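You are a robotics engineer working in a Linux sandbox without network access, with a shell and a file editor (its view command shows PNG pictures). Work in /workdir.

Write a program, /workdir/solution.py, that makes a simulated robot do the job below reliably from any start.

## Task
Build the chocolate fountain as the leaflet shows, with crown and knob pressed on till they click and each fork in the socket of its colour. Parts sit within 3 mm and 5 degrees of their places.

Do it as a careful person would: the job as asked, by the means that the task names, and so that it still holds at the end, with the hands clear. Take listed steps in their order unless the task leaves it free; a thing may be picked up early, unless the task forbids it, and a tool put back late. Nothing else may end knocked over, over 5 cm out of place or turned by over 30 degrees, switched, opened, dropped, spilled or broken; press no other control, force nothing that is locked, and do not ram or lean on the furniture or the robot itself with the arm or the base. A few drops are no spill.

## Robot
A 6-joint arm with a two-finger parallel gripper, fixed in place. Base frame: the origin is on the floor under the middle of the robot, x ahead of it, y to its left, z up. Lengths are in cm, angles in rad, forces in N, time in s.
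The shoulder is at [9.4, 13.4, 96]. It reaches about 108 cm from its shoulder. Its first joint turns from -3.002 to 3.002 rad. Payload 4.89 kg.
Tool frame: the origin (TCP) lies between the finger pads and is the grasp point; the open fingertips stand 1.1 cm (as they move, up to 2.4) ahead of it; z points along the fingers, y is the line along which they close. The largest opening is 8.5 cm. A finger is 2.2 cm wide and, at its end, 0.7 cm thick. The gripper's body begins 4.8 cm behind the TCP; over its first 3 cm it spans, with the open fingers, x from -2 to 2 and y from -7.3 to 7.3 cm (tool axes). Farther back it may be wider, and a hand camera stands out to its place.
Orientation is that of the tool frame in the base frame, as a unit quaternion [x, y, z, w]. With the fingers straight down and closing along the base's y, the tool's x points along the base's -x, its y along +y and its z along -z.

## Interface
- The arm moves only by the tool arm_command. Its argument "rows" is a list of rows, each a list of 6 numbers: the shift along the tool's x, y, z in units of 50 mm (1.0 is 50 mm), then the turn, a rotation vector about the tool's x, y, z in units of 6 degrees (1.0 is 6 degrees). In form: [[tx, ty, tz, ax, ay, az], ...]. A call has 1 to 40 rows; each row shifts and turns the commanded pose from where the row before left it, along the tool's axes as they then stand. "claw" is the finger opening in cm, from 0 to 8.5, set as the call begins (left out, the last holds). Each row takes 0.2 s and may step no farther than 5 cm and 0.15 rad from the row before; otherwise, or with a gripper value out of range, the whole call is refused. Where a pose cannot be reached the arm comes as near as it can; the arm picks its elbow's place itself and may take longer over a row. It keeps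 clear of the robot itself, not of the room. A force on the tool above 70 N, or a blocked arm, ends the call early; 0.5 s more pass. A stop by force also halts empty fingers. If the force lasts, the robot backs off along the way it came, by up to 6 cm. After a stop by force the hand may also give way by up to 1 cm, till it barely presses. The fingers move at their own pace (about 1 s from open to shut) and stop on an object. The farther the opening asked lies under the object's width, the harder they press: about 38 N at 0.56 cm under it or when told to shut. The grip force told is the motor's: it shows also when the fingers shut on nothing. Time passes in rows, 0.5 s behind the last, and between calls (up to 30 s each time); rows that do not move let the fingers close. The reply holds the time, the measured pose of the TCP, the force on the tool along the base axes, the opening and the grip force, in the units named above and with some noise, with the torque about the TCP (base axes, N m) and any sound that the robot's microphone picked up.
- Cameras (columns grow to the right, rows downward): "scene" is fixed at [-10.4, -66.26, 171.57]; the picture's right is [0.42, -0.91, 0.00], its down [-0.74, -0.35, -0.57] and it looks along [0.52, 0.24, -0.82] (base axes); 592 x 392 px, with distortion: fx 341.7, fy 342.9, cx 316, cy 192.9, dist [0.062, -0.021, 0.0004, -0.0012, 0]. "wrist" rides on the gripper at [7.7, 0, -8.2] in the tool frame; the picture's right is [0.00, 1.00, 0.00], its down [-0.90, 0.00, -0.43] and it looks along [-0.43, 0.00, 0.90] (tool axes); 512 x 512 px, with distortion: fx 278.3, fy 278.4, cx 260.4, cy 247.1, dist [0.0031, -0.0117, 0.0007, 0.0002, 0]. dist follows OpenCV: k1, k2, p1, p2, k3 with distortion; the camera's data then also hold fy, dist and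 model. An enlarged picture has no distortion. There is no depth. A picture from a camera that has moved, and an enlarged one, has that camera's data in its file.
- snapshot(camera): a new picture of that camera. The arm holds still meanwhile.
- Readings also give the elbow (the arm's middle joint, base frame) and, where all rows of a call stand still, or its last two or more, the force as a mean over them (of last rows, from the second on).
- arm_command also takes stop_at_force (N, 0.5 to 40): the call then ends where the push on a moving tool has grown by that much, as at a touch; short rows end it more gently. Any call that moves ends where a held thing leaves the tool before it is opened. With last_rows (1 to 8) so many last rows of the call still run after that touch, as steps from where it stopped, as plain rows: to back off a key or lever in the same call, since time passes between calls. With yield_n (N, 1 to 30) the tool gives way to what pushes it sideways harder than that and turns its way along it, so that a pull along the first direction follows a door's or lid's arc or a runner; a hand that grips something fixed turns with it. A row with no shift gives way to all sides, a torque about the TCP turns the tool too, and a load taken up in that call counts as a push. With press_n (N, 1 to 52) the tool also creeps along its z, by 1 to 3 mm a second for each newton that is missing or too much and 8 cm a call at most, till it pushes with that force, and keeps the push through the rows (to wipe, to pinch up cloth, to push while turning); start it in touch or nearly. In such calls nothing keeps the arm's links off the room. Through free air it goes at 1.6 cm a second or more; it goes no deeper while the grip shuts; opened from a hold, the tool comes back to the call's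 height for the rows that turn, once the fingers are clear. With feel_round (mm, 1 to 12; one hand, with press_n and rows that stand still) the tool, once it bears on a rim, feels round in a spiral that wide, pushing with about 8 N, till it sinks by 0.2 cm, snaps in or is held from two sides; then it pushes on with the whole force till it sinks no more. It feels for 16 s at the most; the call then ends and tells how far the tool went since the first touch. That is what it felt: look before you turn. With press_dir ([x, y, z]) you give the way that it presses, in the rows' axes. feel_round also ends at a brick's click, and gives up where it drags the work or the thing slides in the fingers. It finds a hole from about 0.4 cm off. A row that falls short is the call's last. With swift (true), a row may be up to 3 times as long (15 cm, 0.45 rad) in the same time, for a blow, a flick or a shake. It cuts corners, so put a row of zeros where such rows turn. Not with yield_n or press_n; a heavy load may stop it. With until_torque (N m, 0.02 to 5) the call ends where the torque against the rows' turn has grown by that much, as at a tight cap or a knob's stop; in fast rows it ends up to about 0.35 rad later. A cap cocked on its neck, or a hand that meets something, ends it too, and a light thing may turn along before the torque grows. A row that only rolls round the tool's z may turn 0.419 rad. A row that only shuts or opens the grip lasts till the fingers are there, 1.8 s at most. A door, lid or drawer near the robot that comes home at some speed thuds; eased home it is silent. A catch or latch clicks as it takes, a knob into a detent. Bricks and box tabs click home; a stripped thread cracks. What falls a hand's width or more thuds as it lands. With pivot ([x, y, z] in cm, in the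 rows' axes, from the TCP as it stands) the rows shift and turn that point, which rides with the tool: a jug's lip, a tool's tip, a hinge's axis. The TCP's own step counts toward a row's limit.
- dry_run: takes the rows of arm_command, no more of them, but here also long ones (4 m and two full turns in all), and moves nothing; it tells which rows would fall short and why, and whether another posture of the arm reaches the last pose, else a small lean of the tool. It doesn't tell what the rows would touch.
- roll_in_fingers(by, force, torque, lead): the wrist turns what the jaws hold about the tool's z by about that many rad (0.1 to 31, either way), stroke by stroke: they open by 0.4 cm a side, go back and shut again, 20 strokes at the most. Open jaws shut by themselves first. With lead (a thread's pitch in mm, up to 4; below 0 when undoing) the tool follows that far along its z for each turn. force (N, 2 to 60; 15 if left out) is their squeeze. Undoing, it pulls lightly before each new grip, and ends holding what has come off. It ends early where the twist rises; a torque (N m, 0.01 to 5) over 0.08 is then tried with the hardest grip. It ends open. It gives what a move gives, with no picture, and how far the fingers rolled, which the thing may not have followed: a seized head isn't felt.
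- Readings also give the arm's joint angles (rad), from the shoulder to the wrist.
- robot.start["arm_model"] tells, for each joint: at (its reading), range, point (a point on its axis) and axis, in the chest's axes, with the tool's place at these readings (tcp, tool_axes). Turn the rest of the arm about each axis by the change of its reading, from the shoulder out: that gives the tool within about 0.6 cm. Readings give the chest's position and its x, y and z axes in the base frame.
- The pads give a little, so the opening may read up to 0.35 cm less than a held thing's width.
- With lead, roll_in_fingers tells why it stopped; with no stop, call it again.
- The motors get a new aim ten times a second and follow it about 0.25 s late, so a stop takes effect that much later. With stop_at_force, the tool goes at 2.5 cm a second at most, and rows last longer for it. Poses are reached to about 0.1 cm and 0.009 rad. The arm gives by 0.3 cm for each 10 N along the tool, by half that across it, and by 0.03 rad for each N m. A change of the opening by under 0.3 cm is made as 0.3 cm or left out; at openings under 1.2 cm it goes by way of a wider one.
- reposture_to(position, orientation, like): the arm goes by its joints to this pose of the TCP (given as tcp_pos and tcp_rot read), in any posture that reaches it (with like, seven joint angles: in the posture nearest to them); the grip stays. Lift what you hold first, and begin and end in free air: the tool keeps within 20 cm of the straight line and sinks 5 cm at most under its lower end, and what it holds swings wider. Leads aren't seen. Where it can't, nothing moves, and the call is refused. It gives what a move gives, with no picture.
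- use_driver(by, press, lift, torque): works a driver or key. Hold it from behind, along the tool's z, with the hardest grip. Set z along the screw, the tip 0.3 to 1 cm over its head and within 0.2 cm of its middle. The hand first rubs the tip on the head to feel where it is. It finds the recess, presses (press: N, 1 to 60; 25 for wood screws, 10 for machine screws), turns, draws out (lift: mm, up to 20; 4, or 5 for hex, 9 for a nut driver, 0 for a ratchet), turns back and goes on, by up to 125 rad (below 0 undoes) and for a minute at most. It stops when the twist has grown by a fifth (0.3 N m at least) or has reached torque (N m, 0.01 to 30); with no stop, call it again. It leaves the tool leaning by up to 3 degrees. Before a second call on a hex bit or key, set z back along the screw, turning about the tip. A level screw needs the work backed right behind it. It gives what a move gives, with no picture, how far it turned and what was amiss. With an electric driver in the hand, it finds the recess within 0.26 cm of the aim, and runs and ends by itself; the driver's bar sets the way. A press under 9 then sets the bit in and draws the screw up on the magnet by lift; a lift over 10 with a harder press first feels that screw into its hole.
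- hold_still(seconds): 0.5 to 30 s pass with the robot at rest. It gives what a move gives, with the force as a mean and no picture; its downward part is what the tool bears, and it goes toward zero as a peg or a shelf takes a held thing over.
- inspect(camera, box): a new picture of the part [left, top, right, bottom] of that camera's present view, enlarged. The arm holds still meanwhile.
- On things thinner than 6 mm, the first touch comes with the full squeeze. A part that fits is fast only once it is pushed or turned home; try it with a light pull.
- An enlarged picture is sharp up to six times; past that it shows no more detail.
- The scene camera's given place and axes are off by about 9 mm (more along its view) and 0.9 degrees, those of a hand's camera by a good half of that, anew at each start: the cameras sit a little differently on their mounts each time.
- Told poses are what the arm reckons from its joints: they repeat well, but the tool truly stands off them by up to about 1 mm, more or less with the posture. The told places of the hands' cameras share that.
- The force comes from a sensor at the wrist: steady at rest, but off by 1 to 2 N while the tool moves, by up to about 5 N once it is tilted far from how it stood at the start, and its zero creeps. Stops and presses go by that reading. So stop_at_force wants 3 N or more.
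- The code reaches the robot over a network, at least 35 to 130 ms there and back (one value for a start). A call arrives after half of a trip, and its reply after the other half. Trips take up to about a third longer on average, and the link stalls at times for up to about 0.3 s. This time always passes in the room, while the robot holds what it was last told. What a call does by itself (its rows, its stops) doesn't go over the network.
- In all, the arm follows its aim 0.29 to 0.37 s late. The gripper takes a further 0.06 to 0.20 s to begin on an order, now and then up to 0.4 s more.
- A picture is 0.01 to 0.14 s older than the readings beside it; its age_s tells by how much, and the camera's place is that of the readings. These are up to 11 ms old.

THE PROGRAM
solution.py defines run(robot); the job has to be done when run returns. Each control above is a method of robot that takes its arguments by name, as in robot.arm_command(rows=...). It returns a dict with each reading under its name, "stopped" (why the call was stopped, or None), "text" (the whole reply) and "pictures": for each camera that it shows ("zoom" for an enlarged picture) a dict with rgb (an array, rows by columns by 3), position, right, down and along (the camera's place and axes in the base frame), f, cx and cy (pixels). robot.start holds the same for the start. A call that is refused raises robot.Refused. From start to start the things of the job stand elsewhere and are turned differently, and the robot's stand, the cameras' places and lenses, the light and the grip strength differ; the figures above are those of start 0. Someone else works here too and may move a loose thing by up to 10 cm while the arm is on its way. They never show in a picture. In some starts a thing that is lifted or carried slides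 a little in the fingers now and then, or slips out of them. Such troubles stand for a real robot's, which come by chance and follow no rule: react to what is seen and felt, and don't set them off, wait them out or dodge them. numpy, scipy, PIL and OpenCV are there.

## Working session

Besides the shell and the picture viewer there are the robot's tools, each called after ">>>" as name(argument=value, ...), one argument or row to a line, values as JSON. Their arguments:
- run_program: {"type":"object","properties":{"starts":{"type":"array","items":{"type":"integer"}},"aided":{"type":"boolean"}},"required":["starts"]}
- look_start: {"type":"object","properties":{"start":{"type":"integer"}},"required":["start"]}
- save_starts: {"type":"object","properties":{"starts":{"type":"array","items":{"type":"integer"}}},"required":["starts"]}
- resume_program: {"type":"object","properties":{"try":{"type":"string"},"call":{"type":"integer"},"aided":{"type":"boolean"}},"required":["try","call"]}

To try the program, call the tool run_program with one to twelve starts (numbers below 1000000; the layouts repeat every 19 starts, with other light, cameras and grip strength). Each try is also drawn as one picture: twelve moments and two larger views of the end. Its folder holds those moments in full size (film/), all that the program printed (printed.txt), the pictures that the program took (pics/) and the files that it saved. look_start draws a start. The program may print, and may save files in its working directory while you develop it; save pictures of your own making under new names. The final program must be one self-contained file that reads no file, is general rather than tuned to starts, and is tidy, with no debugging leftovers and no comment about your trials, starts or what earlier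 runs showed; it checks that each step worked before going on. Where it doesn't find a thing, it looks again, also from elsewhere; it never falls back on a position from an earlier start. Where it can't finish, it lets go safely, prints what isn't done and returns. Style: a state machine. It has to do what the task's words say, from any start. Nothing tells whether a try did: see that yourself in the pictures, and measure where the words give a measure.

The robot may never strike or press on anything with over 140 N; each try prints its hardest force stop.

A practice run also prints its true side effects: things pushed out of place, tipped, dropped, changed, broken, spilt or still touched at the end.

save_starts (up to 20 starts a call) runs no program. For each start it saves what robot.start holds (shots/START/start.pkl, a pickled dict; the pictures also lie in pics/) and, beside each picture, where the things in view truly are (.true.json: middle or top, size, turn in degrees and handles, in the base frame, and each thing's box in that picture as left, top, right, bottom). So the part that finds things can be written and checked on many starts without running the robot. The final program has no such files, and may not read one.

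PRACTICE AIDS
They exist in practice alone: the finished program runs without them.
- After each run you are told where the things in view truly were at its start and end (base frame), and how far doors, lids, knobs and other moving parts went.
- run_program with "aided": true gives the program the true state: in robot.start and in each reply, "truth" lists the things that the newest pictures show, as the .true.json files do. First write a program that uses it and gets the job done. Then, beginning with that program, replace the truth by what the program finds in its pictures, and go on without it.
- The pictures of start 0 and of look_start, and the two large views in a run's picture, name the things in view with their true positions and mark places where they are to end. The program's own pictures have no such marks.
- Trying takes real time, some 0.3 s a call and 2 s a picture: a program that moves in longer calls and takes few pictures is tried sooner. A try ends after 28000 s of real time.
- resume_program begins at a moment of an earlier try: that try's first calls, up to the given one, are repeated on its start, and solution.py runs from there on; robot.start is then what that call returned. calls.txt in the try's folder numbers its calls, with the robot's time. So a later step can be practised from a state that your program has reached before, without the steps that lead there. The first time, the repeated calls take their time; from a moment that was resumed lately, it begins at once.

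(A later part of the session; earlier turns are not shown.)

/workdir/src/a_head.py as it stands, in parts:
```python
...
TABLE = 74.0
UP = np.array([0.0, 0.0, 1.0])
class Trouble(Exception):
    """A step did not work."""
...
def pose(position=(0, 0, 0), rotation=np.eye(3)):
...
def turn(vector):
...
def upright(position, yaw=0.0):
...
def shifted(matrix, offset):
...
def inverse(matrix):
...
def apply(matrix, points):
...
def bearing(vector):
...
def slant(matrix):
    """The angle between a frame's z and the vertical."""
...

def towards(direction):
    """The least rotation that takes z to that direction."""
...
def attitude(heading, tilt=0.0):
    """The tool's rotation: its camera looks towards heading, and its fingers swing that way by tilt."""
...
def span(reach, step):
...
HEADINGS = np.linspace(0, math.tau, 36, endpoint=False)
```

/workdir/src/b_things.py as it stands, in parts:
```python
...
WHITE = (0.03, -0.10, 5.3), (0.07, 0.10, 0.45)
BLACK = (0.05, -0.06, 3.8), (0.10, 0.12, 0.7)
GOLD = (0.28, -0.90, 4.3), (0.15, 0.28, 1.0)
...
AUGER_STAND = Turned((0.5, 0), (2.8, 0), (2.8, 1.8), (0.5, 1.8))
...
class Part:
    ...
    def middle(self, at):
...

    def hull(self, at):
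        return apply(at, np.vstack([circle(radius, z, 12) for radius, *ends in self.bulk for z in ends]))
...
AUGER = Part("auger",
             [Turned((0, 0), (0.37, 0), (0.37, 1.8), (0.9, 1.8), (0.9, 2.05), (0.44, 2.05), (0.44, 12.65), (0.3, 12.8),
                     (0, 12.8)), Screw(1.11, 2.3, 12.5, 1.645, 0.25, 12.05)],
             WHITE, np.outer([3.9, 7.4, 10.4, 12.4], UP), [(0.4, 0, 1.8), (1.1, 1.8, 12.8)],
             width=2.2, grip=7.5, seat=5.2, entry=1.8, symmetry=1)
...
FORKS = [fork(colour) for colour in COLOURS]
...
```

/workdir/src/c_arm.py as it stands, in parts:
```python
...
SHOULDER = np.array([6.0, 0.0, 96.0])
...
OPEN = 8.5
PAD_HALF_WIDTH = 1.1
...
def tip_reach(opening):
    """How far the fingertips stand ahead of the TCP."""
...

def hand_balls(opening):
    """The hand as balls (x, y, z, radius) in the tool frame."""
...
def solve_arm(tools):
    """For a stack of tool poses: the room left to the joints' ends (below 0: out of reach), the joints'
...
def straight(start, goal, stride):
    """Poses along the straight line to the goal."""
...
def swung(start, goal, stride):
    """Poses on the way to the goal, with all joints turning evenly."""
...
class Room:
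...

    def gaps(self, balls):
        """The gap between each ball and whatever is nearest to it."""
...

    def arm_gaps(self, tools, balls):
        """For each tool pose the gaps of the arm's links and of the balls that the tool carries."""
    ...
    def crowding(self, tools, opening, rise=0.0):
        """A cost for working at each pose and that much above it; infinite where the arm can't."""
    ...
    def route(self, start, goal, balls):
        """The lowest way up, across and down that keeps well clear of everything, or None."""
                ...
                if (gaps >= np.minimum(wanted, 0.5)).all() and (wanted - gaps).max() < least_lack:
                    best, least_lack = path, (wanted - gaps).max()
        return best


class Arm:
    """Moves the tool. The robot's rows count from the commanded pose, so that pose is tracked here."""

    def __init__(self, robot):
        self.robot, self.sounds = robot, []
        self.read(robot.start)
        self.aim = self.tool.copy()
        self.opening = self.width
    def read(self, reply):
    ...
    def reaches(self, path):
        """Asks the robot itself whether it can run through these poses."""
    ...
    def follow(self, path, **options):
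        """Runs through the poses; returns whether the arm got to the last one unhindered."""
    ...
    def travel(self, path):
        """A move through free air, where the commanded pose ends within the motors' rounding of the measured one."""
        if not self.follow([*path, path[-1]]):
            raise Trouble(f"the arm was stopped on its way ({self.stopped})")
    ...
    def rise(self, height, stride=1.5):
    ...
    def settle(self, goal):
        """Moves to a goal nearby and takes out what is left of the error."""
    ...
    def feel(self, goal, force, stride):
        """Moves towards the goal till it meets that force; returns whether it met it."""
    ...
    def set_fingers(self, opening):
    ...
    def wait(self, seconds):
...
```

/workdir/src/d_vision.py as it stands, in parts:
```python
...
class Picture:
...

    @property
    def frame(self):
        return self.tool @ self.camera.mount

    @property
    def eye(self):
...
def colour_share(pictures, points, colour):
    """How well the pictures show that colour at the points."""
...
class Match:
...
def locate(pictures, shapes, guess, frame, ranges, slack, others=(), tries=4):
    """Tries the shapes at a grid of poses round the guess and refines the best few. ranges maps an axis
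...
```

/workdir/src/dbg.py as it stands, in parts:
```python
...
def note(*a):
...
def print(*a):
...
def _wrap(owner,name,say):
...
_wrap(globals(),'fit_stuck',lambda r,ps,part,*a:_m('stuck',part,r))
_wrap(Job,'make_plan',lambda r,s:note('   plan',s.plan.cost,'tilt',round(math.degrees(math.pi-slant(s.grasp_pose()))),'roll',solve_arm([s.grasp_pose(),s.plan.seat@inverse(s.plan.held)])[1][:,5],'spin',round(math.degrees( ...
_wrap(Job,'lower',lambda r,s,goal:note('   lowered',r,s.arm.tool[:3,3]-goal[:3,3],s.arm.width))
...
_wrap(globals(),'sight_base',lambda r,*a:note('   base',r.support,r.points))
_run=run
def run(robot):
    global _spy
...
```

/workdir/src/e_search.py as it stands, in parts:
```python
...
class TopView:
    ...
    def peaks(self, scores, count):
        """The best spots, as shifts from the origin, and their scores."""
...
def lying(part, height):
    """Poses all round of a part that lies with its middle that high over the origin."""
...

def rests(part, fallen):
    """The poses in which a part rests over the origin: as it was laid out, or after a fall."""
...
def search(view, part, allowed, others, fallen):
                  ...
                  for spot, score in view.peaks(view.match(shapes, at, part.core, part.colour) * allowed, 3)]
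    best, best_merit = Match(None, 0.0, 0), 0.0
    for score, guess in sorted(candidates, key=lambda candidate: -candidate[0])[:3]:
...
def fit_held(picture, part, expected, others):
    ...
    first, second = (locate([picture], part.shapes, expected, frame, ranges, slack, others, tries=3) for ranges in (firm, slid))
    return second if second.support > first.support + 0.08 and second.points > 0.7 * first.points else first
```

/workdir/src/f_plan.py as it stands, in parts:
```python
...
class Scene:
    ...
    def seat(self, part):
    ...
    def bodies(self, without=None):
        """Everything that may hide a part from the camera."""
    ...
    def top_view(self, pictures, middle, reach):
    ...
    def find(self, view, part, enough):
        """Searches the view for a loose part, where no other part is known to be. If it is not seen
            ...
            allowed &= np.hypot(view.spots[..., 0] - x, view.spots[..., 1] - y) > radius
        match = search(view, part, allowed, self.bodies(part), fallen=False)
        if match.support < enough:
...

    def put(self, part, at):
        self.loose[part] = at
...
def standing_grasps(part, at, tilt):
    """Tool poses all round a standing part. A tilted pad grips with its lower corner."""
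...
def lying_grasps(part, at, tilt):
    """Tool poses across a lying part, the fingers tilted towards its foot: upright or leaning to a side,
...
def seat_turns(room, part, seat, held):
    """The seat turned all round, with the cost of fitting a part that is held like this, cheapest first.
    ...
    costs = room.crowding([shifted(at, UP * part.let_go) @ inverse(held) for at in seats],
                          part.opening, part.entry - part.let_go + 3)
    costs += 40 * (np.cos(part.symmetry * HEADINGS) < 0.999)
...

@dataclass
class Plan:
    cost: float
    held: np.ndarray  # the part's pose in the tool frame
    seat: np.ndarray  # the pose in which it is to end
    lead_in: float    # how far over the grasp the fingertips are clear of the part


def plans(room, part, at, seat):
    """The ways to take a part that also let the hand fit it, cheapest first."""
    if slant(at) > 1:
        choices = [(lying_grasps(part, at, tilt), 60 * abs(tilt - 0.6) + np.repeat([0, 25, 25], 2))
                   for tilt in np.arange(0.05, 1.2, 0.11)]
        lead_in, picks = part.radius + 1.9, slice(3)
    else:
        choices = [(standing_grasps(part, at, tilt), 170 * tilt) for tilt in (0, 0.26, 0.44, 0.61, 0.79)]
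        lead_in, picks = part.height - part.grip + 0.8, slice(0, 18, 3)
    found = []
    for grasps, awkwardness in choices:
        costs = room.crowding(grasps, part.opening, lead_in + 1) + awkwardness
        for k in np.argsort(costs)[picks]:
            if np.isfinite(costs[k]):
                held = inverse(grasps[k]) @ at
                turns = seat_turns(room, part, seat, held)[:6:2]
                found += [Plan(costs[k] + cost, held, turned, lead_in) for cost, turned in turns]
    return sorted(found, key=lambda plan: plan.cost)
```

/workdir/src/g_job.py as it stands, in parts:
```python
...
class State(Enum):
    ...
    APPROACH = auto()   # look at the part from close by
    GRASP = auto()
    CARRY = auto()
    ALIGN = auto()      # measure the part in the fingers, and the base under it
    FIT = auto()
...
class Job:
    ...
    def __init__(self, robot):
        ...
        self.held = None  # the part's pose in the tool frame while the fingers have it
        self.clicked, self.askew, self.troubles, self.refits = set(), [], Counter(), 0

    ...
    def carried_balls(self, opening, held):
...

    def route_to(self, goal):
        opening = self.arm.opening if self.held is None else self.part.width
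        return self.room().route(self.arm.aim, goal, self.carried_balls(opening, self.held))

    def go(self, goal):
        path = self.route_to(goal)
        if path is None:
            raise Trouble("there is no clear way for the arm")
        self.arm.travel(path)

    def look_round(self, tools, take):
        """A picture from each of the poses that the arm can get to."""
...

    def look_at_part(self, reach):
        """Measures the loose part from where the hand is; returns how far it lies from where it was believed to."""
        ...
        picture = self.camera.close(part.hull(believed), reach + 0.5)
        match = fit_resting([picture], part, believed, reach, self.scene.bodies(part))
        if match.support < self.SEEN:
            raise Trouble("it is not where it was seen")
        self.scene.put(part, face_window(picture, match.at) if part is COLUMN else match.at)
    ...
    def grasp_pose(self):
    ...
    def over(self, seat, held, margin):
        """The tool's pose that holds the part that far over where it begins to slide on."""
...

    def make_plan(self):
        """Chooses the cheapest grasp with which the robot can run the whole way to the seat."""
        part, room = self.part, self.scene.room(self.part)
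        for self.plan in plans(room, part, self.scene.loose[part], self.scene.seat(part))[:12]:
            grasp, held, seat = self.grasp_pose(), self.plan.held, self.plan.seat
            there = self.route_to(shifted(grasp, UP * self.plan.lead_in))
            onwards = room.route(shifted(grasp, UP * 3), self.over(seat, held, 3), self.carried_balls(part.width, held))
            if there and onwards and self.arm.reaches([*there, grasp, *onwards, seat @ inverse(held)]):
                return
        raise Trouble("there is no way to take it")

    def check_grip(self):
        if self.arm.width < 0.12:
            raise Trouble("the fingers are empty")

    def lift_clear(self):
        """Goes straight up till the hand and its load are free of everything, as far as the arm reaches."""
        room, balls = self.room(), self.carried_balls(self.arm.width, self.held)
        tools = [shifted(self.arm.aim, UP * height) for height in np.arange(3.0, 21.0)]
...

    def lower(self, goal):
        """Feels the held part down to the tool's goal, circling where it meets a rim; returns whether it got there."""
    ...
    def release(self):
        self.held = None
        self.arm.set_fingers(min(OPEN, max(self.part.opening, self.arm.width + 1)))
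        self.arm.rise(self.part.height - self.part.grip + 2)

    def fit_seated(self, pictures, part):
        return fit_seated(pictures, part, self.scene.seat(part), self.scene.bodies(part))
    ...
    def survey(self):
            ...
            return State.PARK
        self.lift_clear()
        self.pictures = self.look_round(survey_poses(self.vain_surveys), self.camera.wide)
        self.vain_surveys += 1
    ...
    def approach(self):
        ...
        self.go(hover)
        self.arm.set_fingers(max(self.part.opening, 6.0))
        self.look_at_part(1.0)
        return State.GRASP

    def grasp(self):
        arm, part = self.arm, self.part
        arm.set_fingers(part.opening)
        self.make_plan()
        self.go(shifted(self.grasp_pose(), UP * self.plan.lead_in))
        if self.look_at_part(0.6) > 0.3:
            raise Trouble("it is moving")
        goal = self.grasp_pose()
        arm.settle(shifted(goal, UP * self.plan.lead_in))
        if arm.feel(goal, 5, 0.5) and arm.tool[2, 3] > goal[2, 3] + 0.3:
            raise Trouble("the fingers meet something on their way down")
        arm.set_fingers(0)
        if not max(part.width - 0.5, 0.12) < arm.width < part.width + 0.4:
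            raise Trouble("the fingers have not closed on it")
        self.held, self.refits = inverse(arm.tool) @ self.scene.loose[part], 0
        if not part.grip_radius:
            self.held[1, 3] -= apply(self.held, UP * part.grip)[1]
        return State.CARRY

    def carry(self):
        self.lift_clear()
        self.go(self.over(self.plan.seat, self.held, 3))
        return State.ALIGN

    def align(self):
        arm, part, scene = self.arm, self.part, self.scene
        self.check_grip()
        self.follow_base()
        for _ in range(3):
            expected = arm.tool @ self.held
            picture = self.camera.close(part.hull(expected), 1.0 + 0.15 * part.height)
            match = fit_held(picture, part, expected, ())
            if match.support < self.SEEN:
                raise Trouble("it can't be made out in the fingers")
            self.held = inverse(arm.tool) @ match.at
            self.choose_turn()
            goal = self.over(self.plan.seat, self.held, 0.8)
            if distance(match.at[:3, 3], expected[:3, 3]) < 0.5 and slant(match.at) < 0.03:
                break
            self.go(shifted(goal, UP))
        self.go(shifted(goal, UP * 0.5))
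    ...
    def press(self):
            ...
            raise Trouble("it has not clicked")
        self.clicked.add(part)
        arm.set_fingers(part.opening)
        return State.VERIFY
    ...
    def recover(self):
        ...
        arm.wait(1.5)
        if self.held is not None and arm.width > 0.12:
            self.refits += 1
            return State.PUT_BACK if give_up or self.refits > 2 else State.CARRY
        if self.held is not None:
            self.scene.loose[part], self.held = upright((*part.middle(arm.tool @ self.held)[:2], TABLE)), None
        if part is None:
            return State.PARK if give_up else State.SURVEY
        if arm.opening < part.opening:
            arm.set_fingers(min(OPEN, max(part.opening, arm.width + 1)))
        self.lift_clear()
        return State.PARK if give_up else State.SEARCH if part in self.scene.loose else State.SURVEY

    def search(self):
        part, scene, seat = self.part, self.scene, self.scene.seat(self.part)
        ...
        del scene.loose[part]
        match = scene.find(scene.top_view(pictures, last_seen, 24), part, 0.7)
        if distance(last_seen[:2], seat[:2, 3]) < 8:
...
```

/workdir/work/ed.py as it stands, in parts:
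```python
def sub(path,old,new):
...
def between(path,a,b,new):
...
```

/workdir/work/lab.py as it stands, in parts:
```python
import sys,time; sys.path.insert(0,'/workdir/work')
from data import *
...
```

```bash
cd /workdir && cat > /tmp/e.py <<'EOF'
import sys; sys.path.insert(0,'/workdir/work')
from ed import *
sub(A,'''def towards(direction):''','''def lies(matrix):
    return abs(matrix[2, 2]) < 0.55


def upside_down(matrix):
    return matrix[2, 2] <= -0.55


def towards(direction):''')
sub(T,'BLACK = (0.05','SHADED_WHITE = (0.05, -0.11, 5.1), (0.08, 0.10, 0.7)\nBLACK = (0.05')
sub(T,"             WHITE, np.outer(","             SHADED_WHITE, np.outer(")
sub(T,'''    @property
    def opening(self):
        return self.width + 1.5

''','''    @property
    def may_overturn(self):
        return self.height < 3

''')
sub(T,'''    def hull(self, at):''','''    def overturned(self, at):
        return at @ pose(UP * self.height, turn([math.pi, 0, 0]))

    def hull(self, at):''')
sub(C,'''def hand_balls(opening):''','''def opening_for(width):
    return min(width + 1.5, OPEN)


def hand_balls(opening):''')
sub(C,'''                    best, least_lack = path, (wanted - gaps).max()
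        return best
''','''                    best, least_lack = path, (wanted - gaps).max()
        return best

    def low_route(self, start, goal, balls):
        """A route that keeps to the start's height till something is in the way, so that a load can't fall far."""
        way = swung(start, pose((*goal[:2, 3], start[2, 3]), goal[:3, :3]), 3.5)
        clear = (self.arm_gaps(way, balls).min(1) > self.WIDE_BERTH) & (solve_arm(way)[0] > 0)
        low = way[:max(np.append(clear, False).argmin() - 2, 0)]
        onwards = self.route([start, *low][-1], goal, balls)
        return low + onwards if onwards else self.route(start, goal, balls)
''')
sub(E,"        if slant(at) > 1:\n","        if lies(at):\n")
between(E,"def rests(","def fit_seated(",'''def ways_to_rest(part):
    """Groups of poses over the origin: first as the part is laid out, then as it may end up after a fall."""
    standing = upright(UP * TABLE)
    groups = [lying(part, 2.0) if part in FORKS else [shifted(standing, UP * 0.6 * (part is AUGER))]]
    if part.height > part.radius:
        groups.append(lying(part, part.radius))
    if part.may_overturn:
        groups.append([part.overturned(standing)])
    if part.height < 4:
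        groups.append([shifted(standing, UP * height) for height in (1.0, 2.5, 4.5)])
    return groups


def fit_resting(pictures, part, guess, reach, others, free=False):
    """Fits a part that rests about like the guess. Only if it is free may its height and slant change."""
    frame = upright(part.middle(guess), bearing(guess[:3, 2]))
    shifts = span(reach, 0.2 if free else 0.1)
    ranges, slack = {0: shifts, 1: shifts}, np.array([0.5, 0.5, 0, 0, 0, 0])
    if lies(guess):
        ranges[5], slack[5] = span(0.08, 0.04), 0.1
    if part is AUGER:
        spin = 3 if lies(guess) else 5
        ranges[spin], slack[spin] = HEADINGS[::9 if free else 3] - math.pi, 1.0
    if free:
        ranges[2], ranges[4], slack[2], slack[4] = span(0.9, 0.3), span(0.2, 0.1), 0.5, 0.1
        if not lies(guess) and part is not AUGER:
            ranges[3], slack[3] = span(0.2, 0.1), 0.1
    match = locate(pictures, part.shapes, guess, frame, ranges, slack, others, tries=2)
    return match if colour_share(pictures, apply(match.at, part.core), part.colour) > 0.2 else Match(guess, 0.0, 0)


''')
between(E,"def search(","    best, best_merit = Match",'''def search(view, part, rests, allowed, others, fallen):
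    """The best fit of a part, among the spots that look most like one of these rests from above."""
    shapes = [*part.shapes, AUGER_STAND] if part is AUGER and not fallen else part.shapes
    candidates = [(score, shifted(at, spot)) for at in rests
                  for spot, score in view.peaks(view.match(shapes, at, part.core, part.colour) * allowed, 3)]
''')
sub(E,"second.support > first.support + 0.08","second.support > first.support + 0.15")
between(F,"        match = search(view, part, allowed, self.bodies(part), fallen=False)","    def put(",'''        laid_out, *fallen = ways_to_rest(part)
        match = search(view, part, laid_out, allowed, self.bodies(part), fallen=False)
        if match.support >= enough:
            return match
        other = max((search(view, part, rests, allowed, self.bodies(part), fallen=True) for rests in fallen),
                    key=lambda found: found.support)
        return other if other.support > match.support + 0.05 else match

    def free_spot(self, part):
        """A roomy spot on the table near the part, in easy reach."""
        grid = np.meshgrid(*(span(half - 14, 3.0) for half in self.half_table), [0.0])
        spots = apply(self.table, np.stack(grid, -1).reshape(-1, 3))
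        gaps = self.room(part).gaps_beside(spots)
        detour = np.linalg.norm(spots - self.loose[part][:3, 3], axis=1)
        stretch = np.abs(np.linalg.norm(spots - SHOULDER, axis=1) - 78)
        return spots[np.argmax(np.minimum(gaps, 16) - 0.1 * detour - 0.2 * stretch)]

''')
between(C,"    def gaps(self, balls):","    def arm_gaps(",'''    def gaps_beside(self, points):
        """The gap between each point and the nearest drum or slab."""
        drums = self.drums
        aside = np.hypot(points[..., :1] - drums[:, 0], points[..., 1:2] - drums[:, 1]) - drums[:, 2]
        above = points[..., 2:] - drums[:, 3]
        gap = np.hypot(np.maximum(aside, 0), np.maximum(above, 0)) + np.minimum(np.maximum(aside, above), 0)
        gap = gap.min(-1)
        for frame, half_size in self.slabs:
            beyond = np.abs(apply(inverse(frame), points)) - half_size
            gap = np.minimum(gap, np.linalg.norm(np.maximum(beyond, 0), axis=-1))
        return gap

    def gaps(self, balls):
        """The gap between each ball and whatever is nearest to it. The fingers' small balls may near the table."""
        over_table = balls[..., 2] - TABLE + np.where(balls[..., 3] < 0.5, 2.0, 0.0)
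        return np.minimum(self.gaps_beside(balls[..., :3]), over_table) - balls[..., 3]

''')
sub(F,"part.opening, part.entry - part.let_go + 3)","opening_for(part.width), part.entry - part.let_go + 3)")
between(F,"@dataclass\nclass Plan",None,'''@dataclass
class Plan:
    cost: float
    held: np.ndarray  # the part's pose in the tool frame
    end: np.ndarray   # the pose in which it is to be let go
    lead_in: float    # how far over the grasp the fingertips are clear of the part
    width: float      # between the fingers


def fitting_plans(room, part, at, seat):
    """The ways to take a part that also let the hand fit it."""
    if lies(at):
        choices = [(lying_grasps(part, at, tilt), 60 * abs(tilt - 0.6) + np.repeat([0, 25, 25], 2))
                   for tilt in np.arange(0.05, 1.2, 0.11)]
        lead_in, picks = part.radius + 1.9, slice(3)
    else:
        choices = [(standing_grasps(part, at, tilt), 170 * tilt) for tilt in (0, 0.26, 0.44, 0.61, 0.79)]
        lead_in, picks = part.height - part.grip + 0.8, slice(0, 18, 3)
    for grasps, awkwardness in choices:
        costs = room.crowding(grasps, opening_for(part.width), lead_in + 1) + awkwardness
        for k in np.argsort(costs)[picks]:
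            if np.isfinite(costs[k]):
                held = inverse(grasps[k]) @ at
                for cost, turned in seat_turns(room, part, seat, held)[:6:2]:
                    yield Plan(costs[k] + cost, held, turned, lead_in, part.width)


def righting_plans(room, part, at, spot):
    """The ways to take a part that is upside down and to tip it past its edge, just over that spot.
    One that is too wide for the fingers is taken between its bore and its rim."""
    inner = -part.radius if 2 * part.radius < OPEN - 0.8 else part.shapes[0].section[:, 0].min()
    width, lead_in = part.radius - inner, part.height + 0.8
    corner = np.array([-PAD_HALF_WIDTH, -(part.radius + inner) / 2, tip_reach(width)])
    rotations = [attitude(heading, -0.9) for heading in HEADINGS]
    grasps = [pose(apply(at, UP * (part.height - 0.3)) - rotation @ corner, rotation) for rotation in rotations]
    costs = room.crowding(grasps, opening_for(width), lead_in + 1)
    for k in np.argsort(costs)[:9:3]:
        held = inverse(grasps[k]) @ at
        for tilt in np.arange(0.7, 1.4, 0.07):
            ends = [pose(rotation=attitude(heading, tilt)) @ held for heading in HEADINGS]
            ends = [shifted(end, spot + UP * 1.5 - [*end[:2, 3], part.hull(end)[:, 2].min()]) for end in ends]
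            totals = costs[k] + room.crowding(ends @ inverse(held), opening_for(width), 6) + 100 * (1.4 - tilt)
            if np.isfinite(totals.min()):
                yield Plan(totals.min(), held, ends[totals.argmin()], lead_in, width)
''')
s=open(G).read().replace('self.plan.seat','self.plan.end'); open(G,'w').write(s)
sub(G,"    GRASP = auto()\n","    GRASP = auto()\n    TURN_OVER = auto()  # right a part that has fallen upside down\n")
sub(G,"        self.clicked, self.askew, self.troubles, self.refits = set(), [], Counter(), 0","        self.dropped, self.clicked, self.askew = set(), set(), []\n        self.troubles, self.refits = Counter(), 0")
between(G,"    def route_to(self, goal):","    def look_round(",'''    def route_to(self, goal):
        return self.room().route(self.arm.aim, goal, self.carried_balls(self.arm.width, self.held))

    def go(self, goal):
        self.arm.travel(self.route_to(goal))

''')
sub(C,'''        if not self.follow([*path, path[-1]]):''','''        if path is None:
            raise Trouble("there is no clear way for the arm")
        if not self.follow([*path, path[-1]]):''')
between(G,"        match = fit_resting([picture], part, believed","        if match.support < self.SEEN:\n            raise Trouble(\"it is not where",'''        guesses = [believed, part.overturned(believed)] if part in self.dropped else [believed]
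        match = max((fit_resting([picture], part, guess, reach, self.scene.bodies(part)) for guess in guesses),
                    key=lambda found: found.support)
''')
between(G,"    def make_plan(self):","    def check_grip(",'''    def make_plan(self):
        """Chooses the cheapest grasp with which the robot can run the whole way to the part's end."""
        part, scene = self.part, self.scene
        room, at = scene.room(part), scene.loose[part]
        if upside_down(at):
            plans = righting_plans(room, part, at, scene.free_spot(part))
        else:
            plans = fitting_plans(room, part, at, scene.seat(part))
        for plan in sorted(plans, key=lambda plan: plan.cost)[:20]:
            grasp, load = at @ inverse(plan.held), self.carried_balls(plan.width, plan.held)
            there = self.route_to(shifted(grasp, UP * plan.lead_in))
            onwards = room.route(shifted(grasp, UP * 3), self.over(plan.end, plan.held, 3), load)
            if there and onwards and self.arm.reaches([*there, grasp, *onwards, plan.end @ inverse(plan.held)]):
                self.plan = plan
                return
        raise Trouble("there is no way to take it")

''')
between(G,"    def lift_clear(self):","    def lower(",'''    def lift_clear(self, least=3.0):
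        """Goes straight up till the hand and its load are free of everything, as far as the arm reaches."""
        room, balls = self.room(), self.carried_balls(self.arm.width, self.held)
        tools = [shifted(self.arm.aim, UP * height) for height in np.arange(least, 21.0)]
        tools = [tool for tool, reach in zip(tools, solve_arm(tools)[0]) if reach > -0.05]
        if tools:
            free = room.arm_gaps(tools, balls).min(1) > 0.5
            self.arm.travel(straight(self.arm.aim, tools[free.argmax()], 1.2))

''')
sub(G,"self.arm.set_fingers(min(OPEN, max(self.part.opening, self.arm.width + 1)))\n        self.arm.rise","self.arm.set_fingers(opening_for(self.arm.width))\n        self.arm.rise")
sub(G,"self.arm.set_fingers(max(self.part.opening, 6.0))","self.arm.set_fingers(max(opening_for(self.plan.width), 6.0))")
between(G,"    def grasp(self):","    def align(",'''    def grasp(self):
        arm, part = self.arm, self.part
        self.make_plan()
        width, lead_in = self.plan.width, self.plan.lead_in
        arm.set_fingers(opening_for(width))
        self.go(shifted(self.grasp_pose(), UP * lead_in))
        if self.look_at_part(0.6) > 0.3:
            raise Trouble("it is moving")
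        goal = self.grasp_pose()
        arm.settle(shifted(goal, UP * lead_in))
        if arm.feel(goal, 5, 0.5) and arm.tool[2, 3] > goal[2, 3] + 0.3:
            raise Trouble("the fingers meet something on their way down")
        arm.set_fingers(0)
        if not max(width - 0.5, 0.12) < arm.width < width + 0.4:
            raise Trouble("the fingers have not closed on it")
        self.held, self.refits = inverse(arm.tool) @ self.scene.loose[part], 0
        if upside_down(self.scene.loose[part]):
            return State.TURN_OVER
        if not part.grip_radius:
            self.held[1, 3] -= apply(self.held, UP * part.grip)[1]
        return State.CARRY

    def turn_over(self):
        arm, goal = self.arm, self.plan.end @ inverse(self.held)
        self.lift_clear()
        self.go(shifted(goal, UP * 2))
        arm.feel(goal, 5, 0.5)
        self.check_grip()
        self.scene.loose[self.part], self.held = self.plan.end, None
        arm.set_fingers(opening_for(arm.width + 1))
        arm.travel(straight(arm.aim, arm.aim @ pose(-UP * 8), 0.6))
        arm.wait(1.5)
        return State.SEARCH

    def carry(self):
        self.lift_clear(5.5)
        goal, load = self.over(self.plan.end, self.held, 3), self.carried_balls(self.arm.width, self.held)
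        self.arm.travel(self.room().low_route(self.arm.aim, goal, load))
        return State.ALIGN

''')
sub(G,'''        guesses = [believed, part.overturned(believed)] if part in self.dropped else [believed]
''','''        guesses = [believed, part.overturned(believed)] if either_way_up else [believed]
''')
sub(G,"def look_at_part(self, reach):","def look_at_part(self, reach, either_way_up=False):")
sub(G,"self.look_at_part(1.0)","self.look_at_part(1.0, either_way_up=self.part.may_overturn and self.part in self.dropped)")
sub(G,"        self.clicked.add(part)\n        arm.set_fingers(part.opening)","        self.clicked.add(part)\n        arm.set_fingers(opening_for(part.width))")
between(G,"        if self.held is not None and arm.width > 0.12:","        self.lift_clear()\n        return State.PARK if give_up else State.SEARCH",'''        if self.held is not None and arm.width > 0.12:
            self.refits += 1
            spent = give_up or self.refits > 2 or upside_down(self.scene.loose[part])
            return State.PUT_BACK if spent else State.CARRY
        if self.held is not None:
            self.dropped.add(part)
            self.scene.loose[part], self.held = upright((*part.middle(arm.tool @ self.held)[:2], TABLE)), None
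        if part is None:
            return State.PARK if give_up else State.SURVEY
        if arm.opening < opening_for(arm.width):
            arm.set_fingers(opening_for(arm.width))
''')
sub(G,"match = scene.find(scene.top_view(pictures, last_seen, 24), part, 0.7)","match = scene.find(scene.top_view(pictures, last_seen, 24), part, 1.0 if part in self.dropped else 0.7)")
H='/workdir/src/dbg.py'
s=open(H).read().replace('s.plan.seat','s.plan.end')
s=s.replace("_run=run\n",'''_wrap(Job,'turn_over',lambda r,s:note('   let go at slant',math.degrees(slant(s.plan.end))))
DROP=[]
#DROP#
_rng=np.random.default_rng(); _travel=Arm.travel; _carry=Job.carry
def _dropping_carry(s):
    todo=[d for d in DROP if d[0]==s.part.name]
    if not todo: return _carry(s)
    DROP.remove(todo[0]); _,height,tilt=todo[0]; arm=s.arm
    s.lift_clear(height)
    mid=s.part.middle(arm.aim@s.held)
    for t in (tilt,-tilt,tilt/2,0):
        goal=pose(mid)@pose(rotation=turn(arm.aim[:3,1]*t))@pose(-mid)@arm.aim
        path=straight(arm.aim,goal,3)
        if solve_arm(path)[0].min()>0 and s.room().arm_gaps(path,hand_balls(arm.width)).min()>0.5: break
    arm.travel(path); arm.set_fingers(min(8.5,arm.width+2)); arm.wait(0.5); arm.rise(8); arm.set_fingers(0); arm.rise(-3)
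    note('   test drop',height,t)
    raise Trouble('TEST DROP')
Job.carry=_dropping_carry
_run=run
''')
open(H,'w').write(s)
EOF
python3 /tmp/e.py && cat > build.sh <<'EOF'
#!/bin/sh
# ./build.sh [dbg [drop list]]
cd /workdir; cat src/a_head.py src/b_shapes.py src/b_things.py src/c_arm.py src/d_vision.py src/e_search.py src/f_plan.py src/g_job.py > solution.py
[ "$1" = dbg ] && sed "s/#DROP#/$2/" src/dbg.py >> solution.py
python3 -c "import ast;ast.parse(open('/workdir/solution.py').read())"; wc -l solution.py
EOF
grep -n "\.opening" src/*.py | grep -v "arm.opening\|self.opening"; cat > /tmp/a.py <<'EOF'
import sys,time; sys.path.insert(0,'work')
from rig import *
r=Run('018_start45'); sc=r.scene(259); part=S.CROWN
ps=[r.picture(o) for o in r.tagged('search crown')[:3]]
last=S.apply(sc.loose[part],[0,0,0]); del sc.loose[part]
v=sc.top_view(ps,np.array([75.5,4,75]),24)
for k,g in enumerate(S.ways_to_rest(part)):
    m=S.search(v,part,g,1,sc.bodies(part),k>0); print(k,m.support,m.points,part.middle(m.at).round(2),math.degrees(S.slant(m.at)))
m=sc.find(v,part,1.0); sc.put(part,m.at)
p=r.picture(r.tagged('approach crown')[1])
for g in (m.at,part.overturned(m.at)): print(S.fit_resting([p],part,g,1.0,sc.bodies(part)).support)
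for part in (S.CROWN,S.KNOB,*S.TIERS):
    at=part.overturned(S.upright((76,0,74))); sc.loose[part]=at; sc.fitted.pop(part,None); spot=sc.free_spot(part); t=time.time()
    P=sorted(S.righting_plans(sc.room(part),part,at,spot),key=lambda p:p.cost)
    print(part.name,spot.round(),len(P),[(round(p.cost),round(math.degrees(S.slant(p.end)))) for p in P[:4]],round(time.time()-t,1)); del sc.loose[part]
EOF
python3 /tmp/a.py
```

```text
0 0.6763888888888889 720 [75.82 16.4  75.1 ] 0.0
1 0.8469259723964868 797 [75.87 16.38 75.06] 178.6615566882581
2 0.7446504992867332 701 [75.79 16.15 75.06] 22.15631582053396
0.9583333333333334
0.47391304347826085
crown [81. -2. 74.] 15 [(45, 72), (46, 72), (46, 72), (50, 76)] 0.5
knob [81. -2. 74.] 12 [(54, 76), (54, 76), (54, 76), (58, 80)] 0.5
large tier [81. -2. 74.] 24 [(25, 60), (25, 60), (26, 60), (29, 64)] 0.5
medium tier [81. -2. 74.] 21 [(31, 64), (31, 64), (31, 64), (36, 68)] 0.5
small tier [81. -2. 74.] 18 [(39, 68), (39, 68), (40, 68), (44, 72)] 0.5
```

```bash
cd /workdir
./build.sh dbg "DROP=[('knob',18,1.9),('auger',8,0.6),('column',8,0.7),('small tier',20,2.0),('crown',20,2.0),('green fork',12,0.5),('large tier',20,2.0)]"
```

```text
1712 solution.py
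```

>>> run_program(
  starts=[48,51,52,53],
  aided=true,
)

```text
start 48: the program ran to its end; ended at 490 s after 268 calls; force stops 0; side effects: none; picture: runs/019_start48/film.png
truly, at the start (base frame, cm): fountain base middle [56.4, -48.2, 77.5], turned -129.0 degrees; fountain basin middle [79.5, -35.2, 75.7], turned -137.0 degrees; auger middle [30.1, -47.8, 81.0], turned -138.0 degrees; fountain column middle [44.7, -30.7, 81.1], turned 13.0 degrees; large tier middle [45.5, -68.6, 75.2], turned 145.0 degrees; medium tier middle [91.3, -20.5, 75.2], turned -59.0 degrees; small tier middle [107.7, -15.8, 75.2], turned 64.0 degrees; green dipping fork middle [69.9, -19.6, 76.0], turned -165.0 degrees; red dipping fork middle [66.0, -20.7, 76.0], turned -165.0 degrees; blue dipping fork middle [62.2, -21.7, 76.0], turned -165.0 degrees; yellow dipping fork middle [58.2, -22.7, 76.0], turned -165.0 degrees; fountain crown middle [86.2, 1.0, 75.1], turned -118.0 degrees; speed knob middle [79.8, -13.5, 74.9], turned 40.0 degrees; fork rest middle [64.1, -21.4, 74.9], turned -165.0 degrees
truly, at the end (base frame, cm): fountain base middle [56.4, -48.2, 77.5], turned -129.0 degrees; fountain basin middle [58.5, -49.9, 80.2], turned -157.0 degrees; auger middle [58.4, -49.9, 85.6], turned 50.0 degrees; fountain column middle [53.6, -29.7, 76.2], turned -125.0 degrees; large tier middle [45.5, -68.6, 75.2], turned 145.0 degrees; medium tier middle [91.3, -20.5, 75.2], turned -59.0 degrees; green dipping fork middle [69.9, -19.6, 76.0], turned -165.0 degrees; red dipping fork middle [66.0, -20.7, 76.0], turned -165.0 degrees; blue dipping fork middle [62.2, -21.7, 76.0], turned -165.0 degrees; yellow dipping fork middle [58.1,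 -22.1, 76.0], turned -164.0 degrees; fountain crown middle [86.2, 1.0, 75.1], turned -118.0 degrees; speed knob middle [50.3, -43.3, 76.9], turned -35.0 degrees; auger stand middle [30.0, -47.6, 75.2], turned -138.0 degrees
[51] knob, carry: TEST DROP
[140] auger, carry: TEST DROP
[195] column, carry: TEST DROP
[265] The column is nowhere to be seen.
[268] Not done: column, large tier, medium tier, small tier, crown, blue fork, green fork, yellow fork, red fork.

start 51: the program ran to its end; ended at 445 s after 275 calls; force stops 0; side effects: none; picture: runs/019_start51/film.png
truly, at the start (base frame, cm): fountain base middle [35.8, -52.5, 77.5], turned 53.0 degrees; fountain basin middle [62.0, -44.8, 75.7], turned -54.0 degrees; auger middle [16.6, -58.3, 81.0], turned -113.0 degrees; fountain column middle [20.7, -74.1, 81.1], turned 85.0 degrees; large tier middle [40.0, -80.7, 75.2], turned -40.0 degrees; medium tier middle [83.1, -31.1, 75.2], turned -19.0 degrees; small tier middle [90.5, -18.4, 75.2], turned -27.0 degrees; green dipping fork middle [60.0, -21.8, 76.0], turned -162.0 degrees; red dipping fork middle [56.2, -23.0, 76.0], turned -162.0 degrees; blue dipping fork middle [52.4, -24.2, 76.0], turned -162.0 degrees; yellow dipping fork middle [48.5, -25.5, 76.0], turned -162.0 degrees; fountain crown middle [75.3, -11.5, 75.1], turned -143.0 degrees; speed knob middle [72.2, -17.3, 74.9], turned 55.0 degrees; fork rest middle [54.3, -23.8, 74.9], turned -162.0 degrees
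truly, at the end (base frame, cm): fountain base middle [35.8, -52.5, 77.5], turned 53.0 degrees; fountain basin middle [62.0, -44.8, 75.7], turned -54.0 degrees; auger middle [16.6, -58.3, 81.0], turned -113.0 degrees; fountain column middle [20.7, -74.1, 81.1], turned 85.0 degrees; large tier middle [40.0, -80.7, 75.2], turned -40.0 degrees; medium tier middle [83.1, -31.1, 75.2], turned -19.0 degrees; small tier middle [90.5, -18.4, 75.2], turned -27.0 degrees; green dipping fork middle [60.0, -21.8, 76.0], turned -162.0 degrees; red dipping fork middle [56.2, -23.0, 76.0], turned -162.0 degrees; blue dipping fork middle [52.4, -24.2, 76.0], turned -162.0 degrees; yellow dipping fork middle [48.5, -25.5, 76.0], turned -162.0 degrees; fountain crown middle [75.3, -11.5, 75.1], turned -143.0 degrees; speed knob middle [71.8, -24.0, 75.2], turned -63.0 degrees; fork rest middle [54.3, -23.8, 74.9], turned -162.0 degrees
[50] knob, carry: TEST DROP
[94] knob, approach: it is not where it was seen
[115] knob, grasp: it is not where it was seen
[132] knob, approach: it is not where it was seen
[149] knob, approach: it is not where it was seen
[166] knob, approach: it is not where it was seen
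[183] knob, approach: it is not where it was seen
[200] knob, approach: it is not where it was seen
[217] knob, approach: it is not where it was seen
[234] knob, approach: it is not where it was seen
[251] knob, approach: it is not where it was seen
[268] knob, approach: it is not where it was seen
[275] Not done: knob, basin, auger, column, large tier, medium tier, small tier, crown, blue fork, green fork, yellow fork, red fork.

start 52: the program ran to its end; ended at 542 s after 304 calls; force stops 0; side effects: none; picture: runs/019_start52/film.png
truly, at the start (base frame, cm): fountain base middle [41.3, -39.4, 77.5], turned -127.0 degrees; fountain basin middle [69.3, -32.1, 75.7], turned -146.0 degrees; auger middle [18.5, -44.1, 81.0], turned -167.0 degrees; fountain column middle [13.8, -55.7, 81.1], turned 73.0 degrees; large tier middle [33.6, -64.7, 75.2], turned 60.0 degrees; medium tier middle [77.6, -15.7, 75.2], turned 47.0 degrees; small tier middle [70.7, 3.8, 75.2], turned -153.0 degrees; green dipping fork middle [61.0, -17.6, 76.0], turned -156.0 degrees; red dipping fork middle [57.3, -19.3, 76.0], turned -156.0 degrees; blue dipping fork middle [53.7, -20.9, 76.0], turned -156.0 degrees; yellow dipping fork middle [49.9, -22.7, 76.0], turned -156.0 degrees; fountain crown middle [68.1, -6.7, 75.1], turned -128.0 degrees; speed knob middle [92.5, -18.7, 74.9], turned -76.0 degrees; auger stand middle [18.5, -44.1, 75.2], turned -167.0 degrees
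truly, at the end (base frame, cm): fountain base middle [41.3, -39.4, 77.5], turned -127.0 degrees; fountain basin middle [69.3, -32.1, 75.7], turned -146.0 degrees; auger middle [18.5, -44.1, 81.0], turned -167.0 degrees; fountain column middle [13.8, -55.7, 81.1], turned 73.0 degrees; large tier middle [33.6, -64.7, 75.2], turned 60.0 degrees; medium tier middle [77.6, -15.7, 75.2], turned 47.0 degrees; small tier middle [70.7, 3.8, 75.2], turned -153.0 degrees; green dipping fork middle [61.0, -17.6, 76.0], turned -156.0 degrees; red dipping fork middle [57.3, -19.3, 76.0], turned -156.0 degrees; blue dipping fork middle [53.7, -20.9, 76.0], turned -156.0 degrees; yellow dipping fork middle [49.9, -22.7, 76.0], turned -156.0 degrees; fountain crown middle [68.1, -6.7, 75.1], turned -128.0 degrees; speed knob middle [35.3, -32.4, 77.2], turned -77.0 degrees
[49] knob, carry: TEST DROP
[96] knob, grasp: it is not where it was seen
[109] knob, approach: there is no way to take it
[120] knob, approach: there is no way to take it
[164] knob, press: it has not clicked
[185] knob, grasp: it is not where it was seen
[206] knob, grasp: it is not where it was seen
[227] knob, grasp: it is not where it was seen
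[248] knob, grasp: it is not where it was seen
[265] knob, approach: it is not where it was seen
[286] knob, grasp: it is not where it was seen
[299] knob, approach: there is no way to take it
[304] Not done: knob, basin, auger, column, large tier, medium tier, small tier, crown, blue fork, green fork, yellow fork, red fork.

start 53: the program ran to its end; ended at 443 s after 248 calls; force stops 0; side effects: none; picture: runs/019_start53/film.png
truly, at the start (base frame, cm): fountain base middle [47.5, -44.9, 77.5], turned -2.0 degrees; fountain basin middle [73.2, -32.4, 75.7], turned -134.0 degrees; auger middle [29.0, -62.9, 81.0], turned -136.0 degrees; fountain column middle [18.2, -58.0, 81.1], turned 127.0 degrees; large tier middle [36.9, -74.6, 75.2], turned 147.0 degrees; medium tier middle [88.6, -23.8, 75.2], turned 146.0 degrees; small tier middle [98.7, -32.3, 75.2], turned 21.0 degrees; green dipping fork middle [63.5, -15.3, 76.0], turned -119.0 degrees; red dipping fork middle [61.5, -18.8, 76.0], turned -119.0 degrees; blue dipping fork middle [59.6, -22.2, 76.0], turned -119.0 degrees; yellow dipping fork middle [57.6, -25.8, 76.0], turned -119.0 degrees; fountain crown middle [71.5, -10.6, 75.1], turned -148.0 degrees; speed knob middle [91.9, -12.7, 74.9], turned 86.0 degrees; fork rest middle [60.7, -20.7, 74.9], turned -119.0 degrees
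truly, at the end (base frame, cm): fountain base middle [47.5, -44.9, 77.5], turned -2.0 degrees; fountain basin middle [73.2, -32.4, 75.7], turned -134.0 degrees; auger middle [29.0, -62.9, 81.0], turned -136.0 degrees; fountain column middle [18.2, -58.0, 81.1], turned 127.0 degrees; large tier middle [36.9, -74.6, 75.2], turned 147.0 degrees; medium tier middle [88.6, -23.8, 75.2], turned 146.0 degrees; small tier middle [98.7, -32.3, 75.2], turned 21.0 degrees; green dipping fork middle [63.5, -15.3, 76.0], turned -119.0 degrees; red dipping fork middle [61.5, -18.8, 76.0], turned -119.0 degrees; blue dipping fork middle [59.6, -22.2, 76.0], turned -119.0 degrees; yellow dipping fork middle [57.6, -25.8, 76.0], turned -119.0 degrees; fountain crown middle [71.5, -10.6, 75.1], turned -148.0 degrees; speed knob middle [91.8, -12.7, 75.2], turned 140.0 degrees
[51] knob, carry: TEST DROP
[67] knob, approach: it is not where it was seen
[84] knob, approach: it is not where it was seen
[101] knob, approach: it is not where it was seen
[118] knob, approach: it is not where it was seen
[135] knob, approach: it is not where it was seen
[152] knob, approach: it is not where it was seen
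[169] knob, approach: it is not where it was seen
[190] knob, grasp: it is not where it was seen
[207] knob, approach: it is not where it was seen
[224] knob, approach: it is not where it was seen
[241] knob, approach: it is not where it was seen
[248] Not done: knob, basin, auger, column, large tier, medium tier, small tier, crown, blue fork, green fork, yellow fork, red fork.
```

```bash
cd /workdir; ls; ls src work runs | head -100; wc -l src/*.py; cat build.sh
```

```text
__pycache__
build.sh
old
pics
runs
shots
solution.py
src
start0
work
runs:
002_start1
003_start1
004_start1
005_start1
006_start1
007_start7
008_start1
009_start20
009_start29
010_start21
010_start22
010_start23
010_start24
010_start25
010_start26
010_start27
010_start28
010_start29
010_start30
011_start25
012_start22
012_start29
012_start30
012_start31
012_start32
012_start33
012_start34
012_start35
012_start36
012_start37
012_start38
012_start42
013_start25
014_start20
015_start20
016_start23
016_start24
016_start25
016_start29
016_start30
016_start33
016_start35
016_start38
017_start20
017_start25
018_start39
018_start40
018_start41
018_start42
018_start43
018_start44
018_start45
018_start46
018_start47
018_start50
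019_start48
019_start51
019_start52
019_start53

src:
a_head.py
b_shapes.py
b_things.py
c_arm.py
d_vision.py
dbg.py
e_search.py
f_plan.py
g_job.py

work:
_t.py
aid1.py
b1.py
cal.py
cal0.py
colours.py
data.py
ed.py
exp1.py
geo.py
geo1.py
geo2.py
geo3.py
he1.npy
he2.npy
held.py
ikcheck.py
lab.py
leaflet.png
lib0.py
map.py
models.py
mont.py
mont0.png
mont18.png
mont9.png
mount.py
  113 src/a_head.py
  108 src/b_shapes.py
  121 src/b_things.py
  251 src/c_arm.py
  210 src/d_vision.py
   77 src/dbg.py
  240 src/e_search.py
  176 src/f_plan.py
  416 src/g_job.py
 1712 total
#!/bin/sh
# ./build.sh [dbg [drop list]]
cd /workdir; cat src/a_head.py src/b_shapes.py src/b_things.py src/c_arm.py src/d_vision.py src/e_search.py src/f_plan.py src/g_job.py > solution.py
[ "$1" = dbg ] && sed "s/#DROP#/$2/" src/dbg.py >> solution.py
python3 -c "import ast;ast.parse(open('/workdir/solution.py').read())"; wc -l solution.py
```

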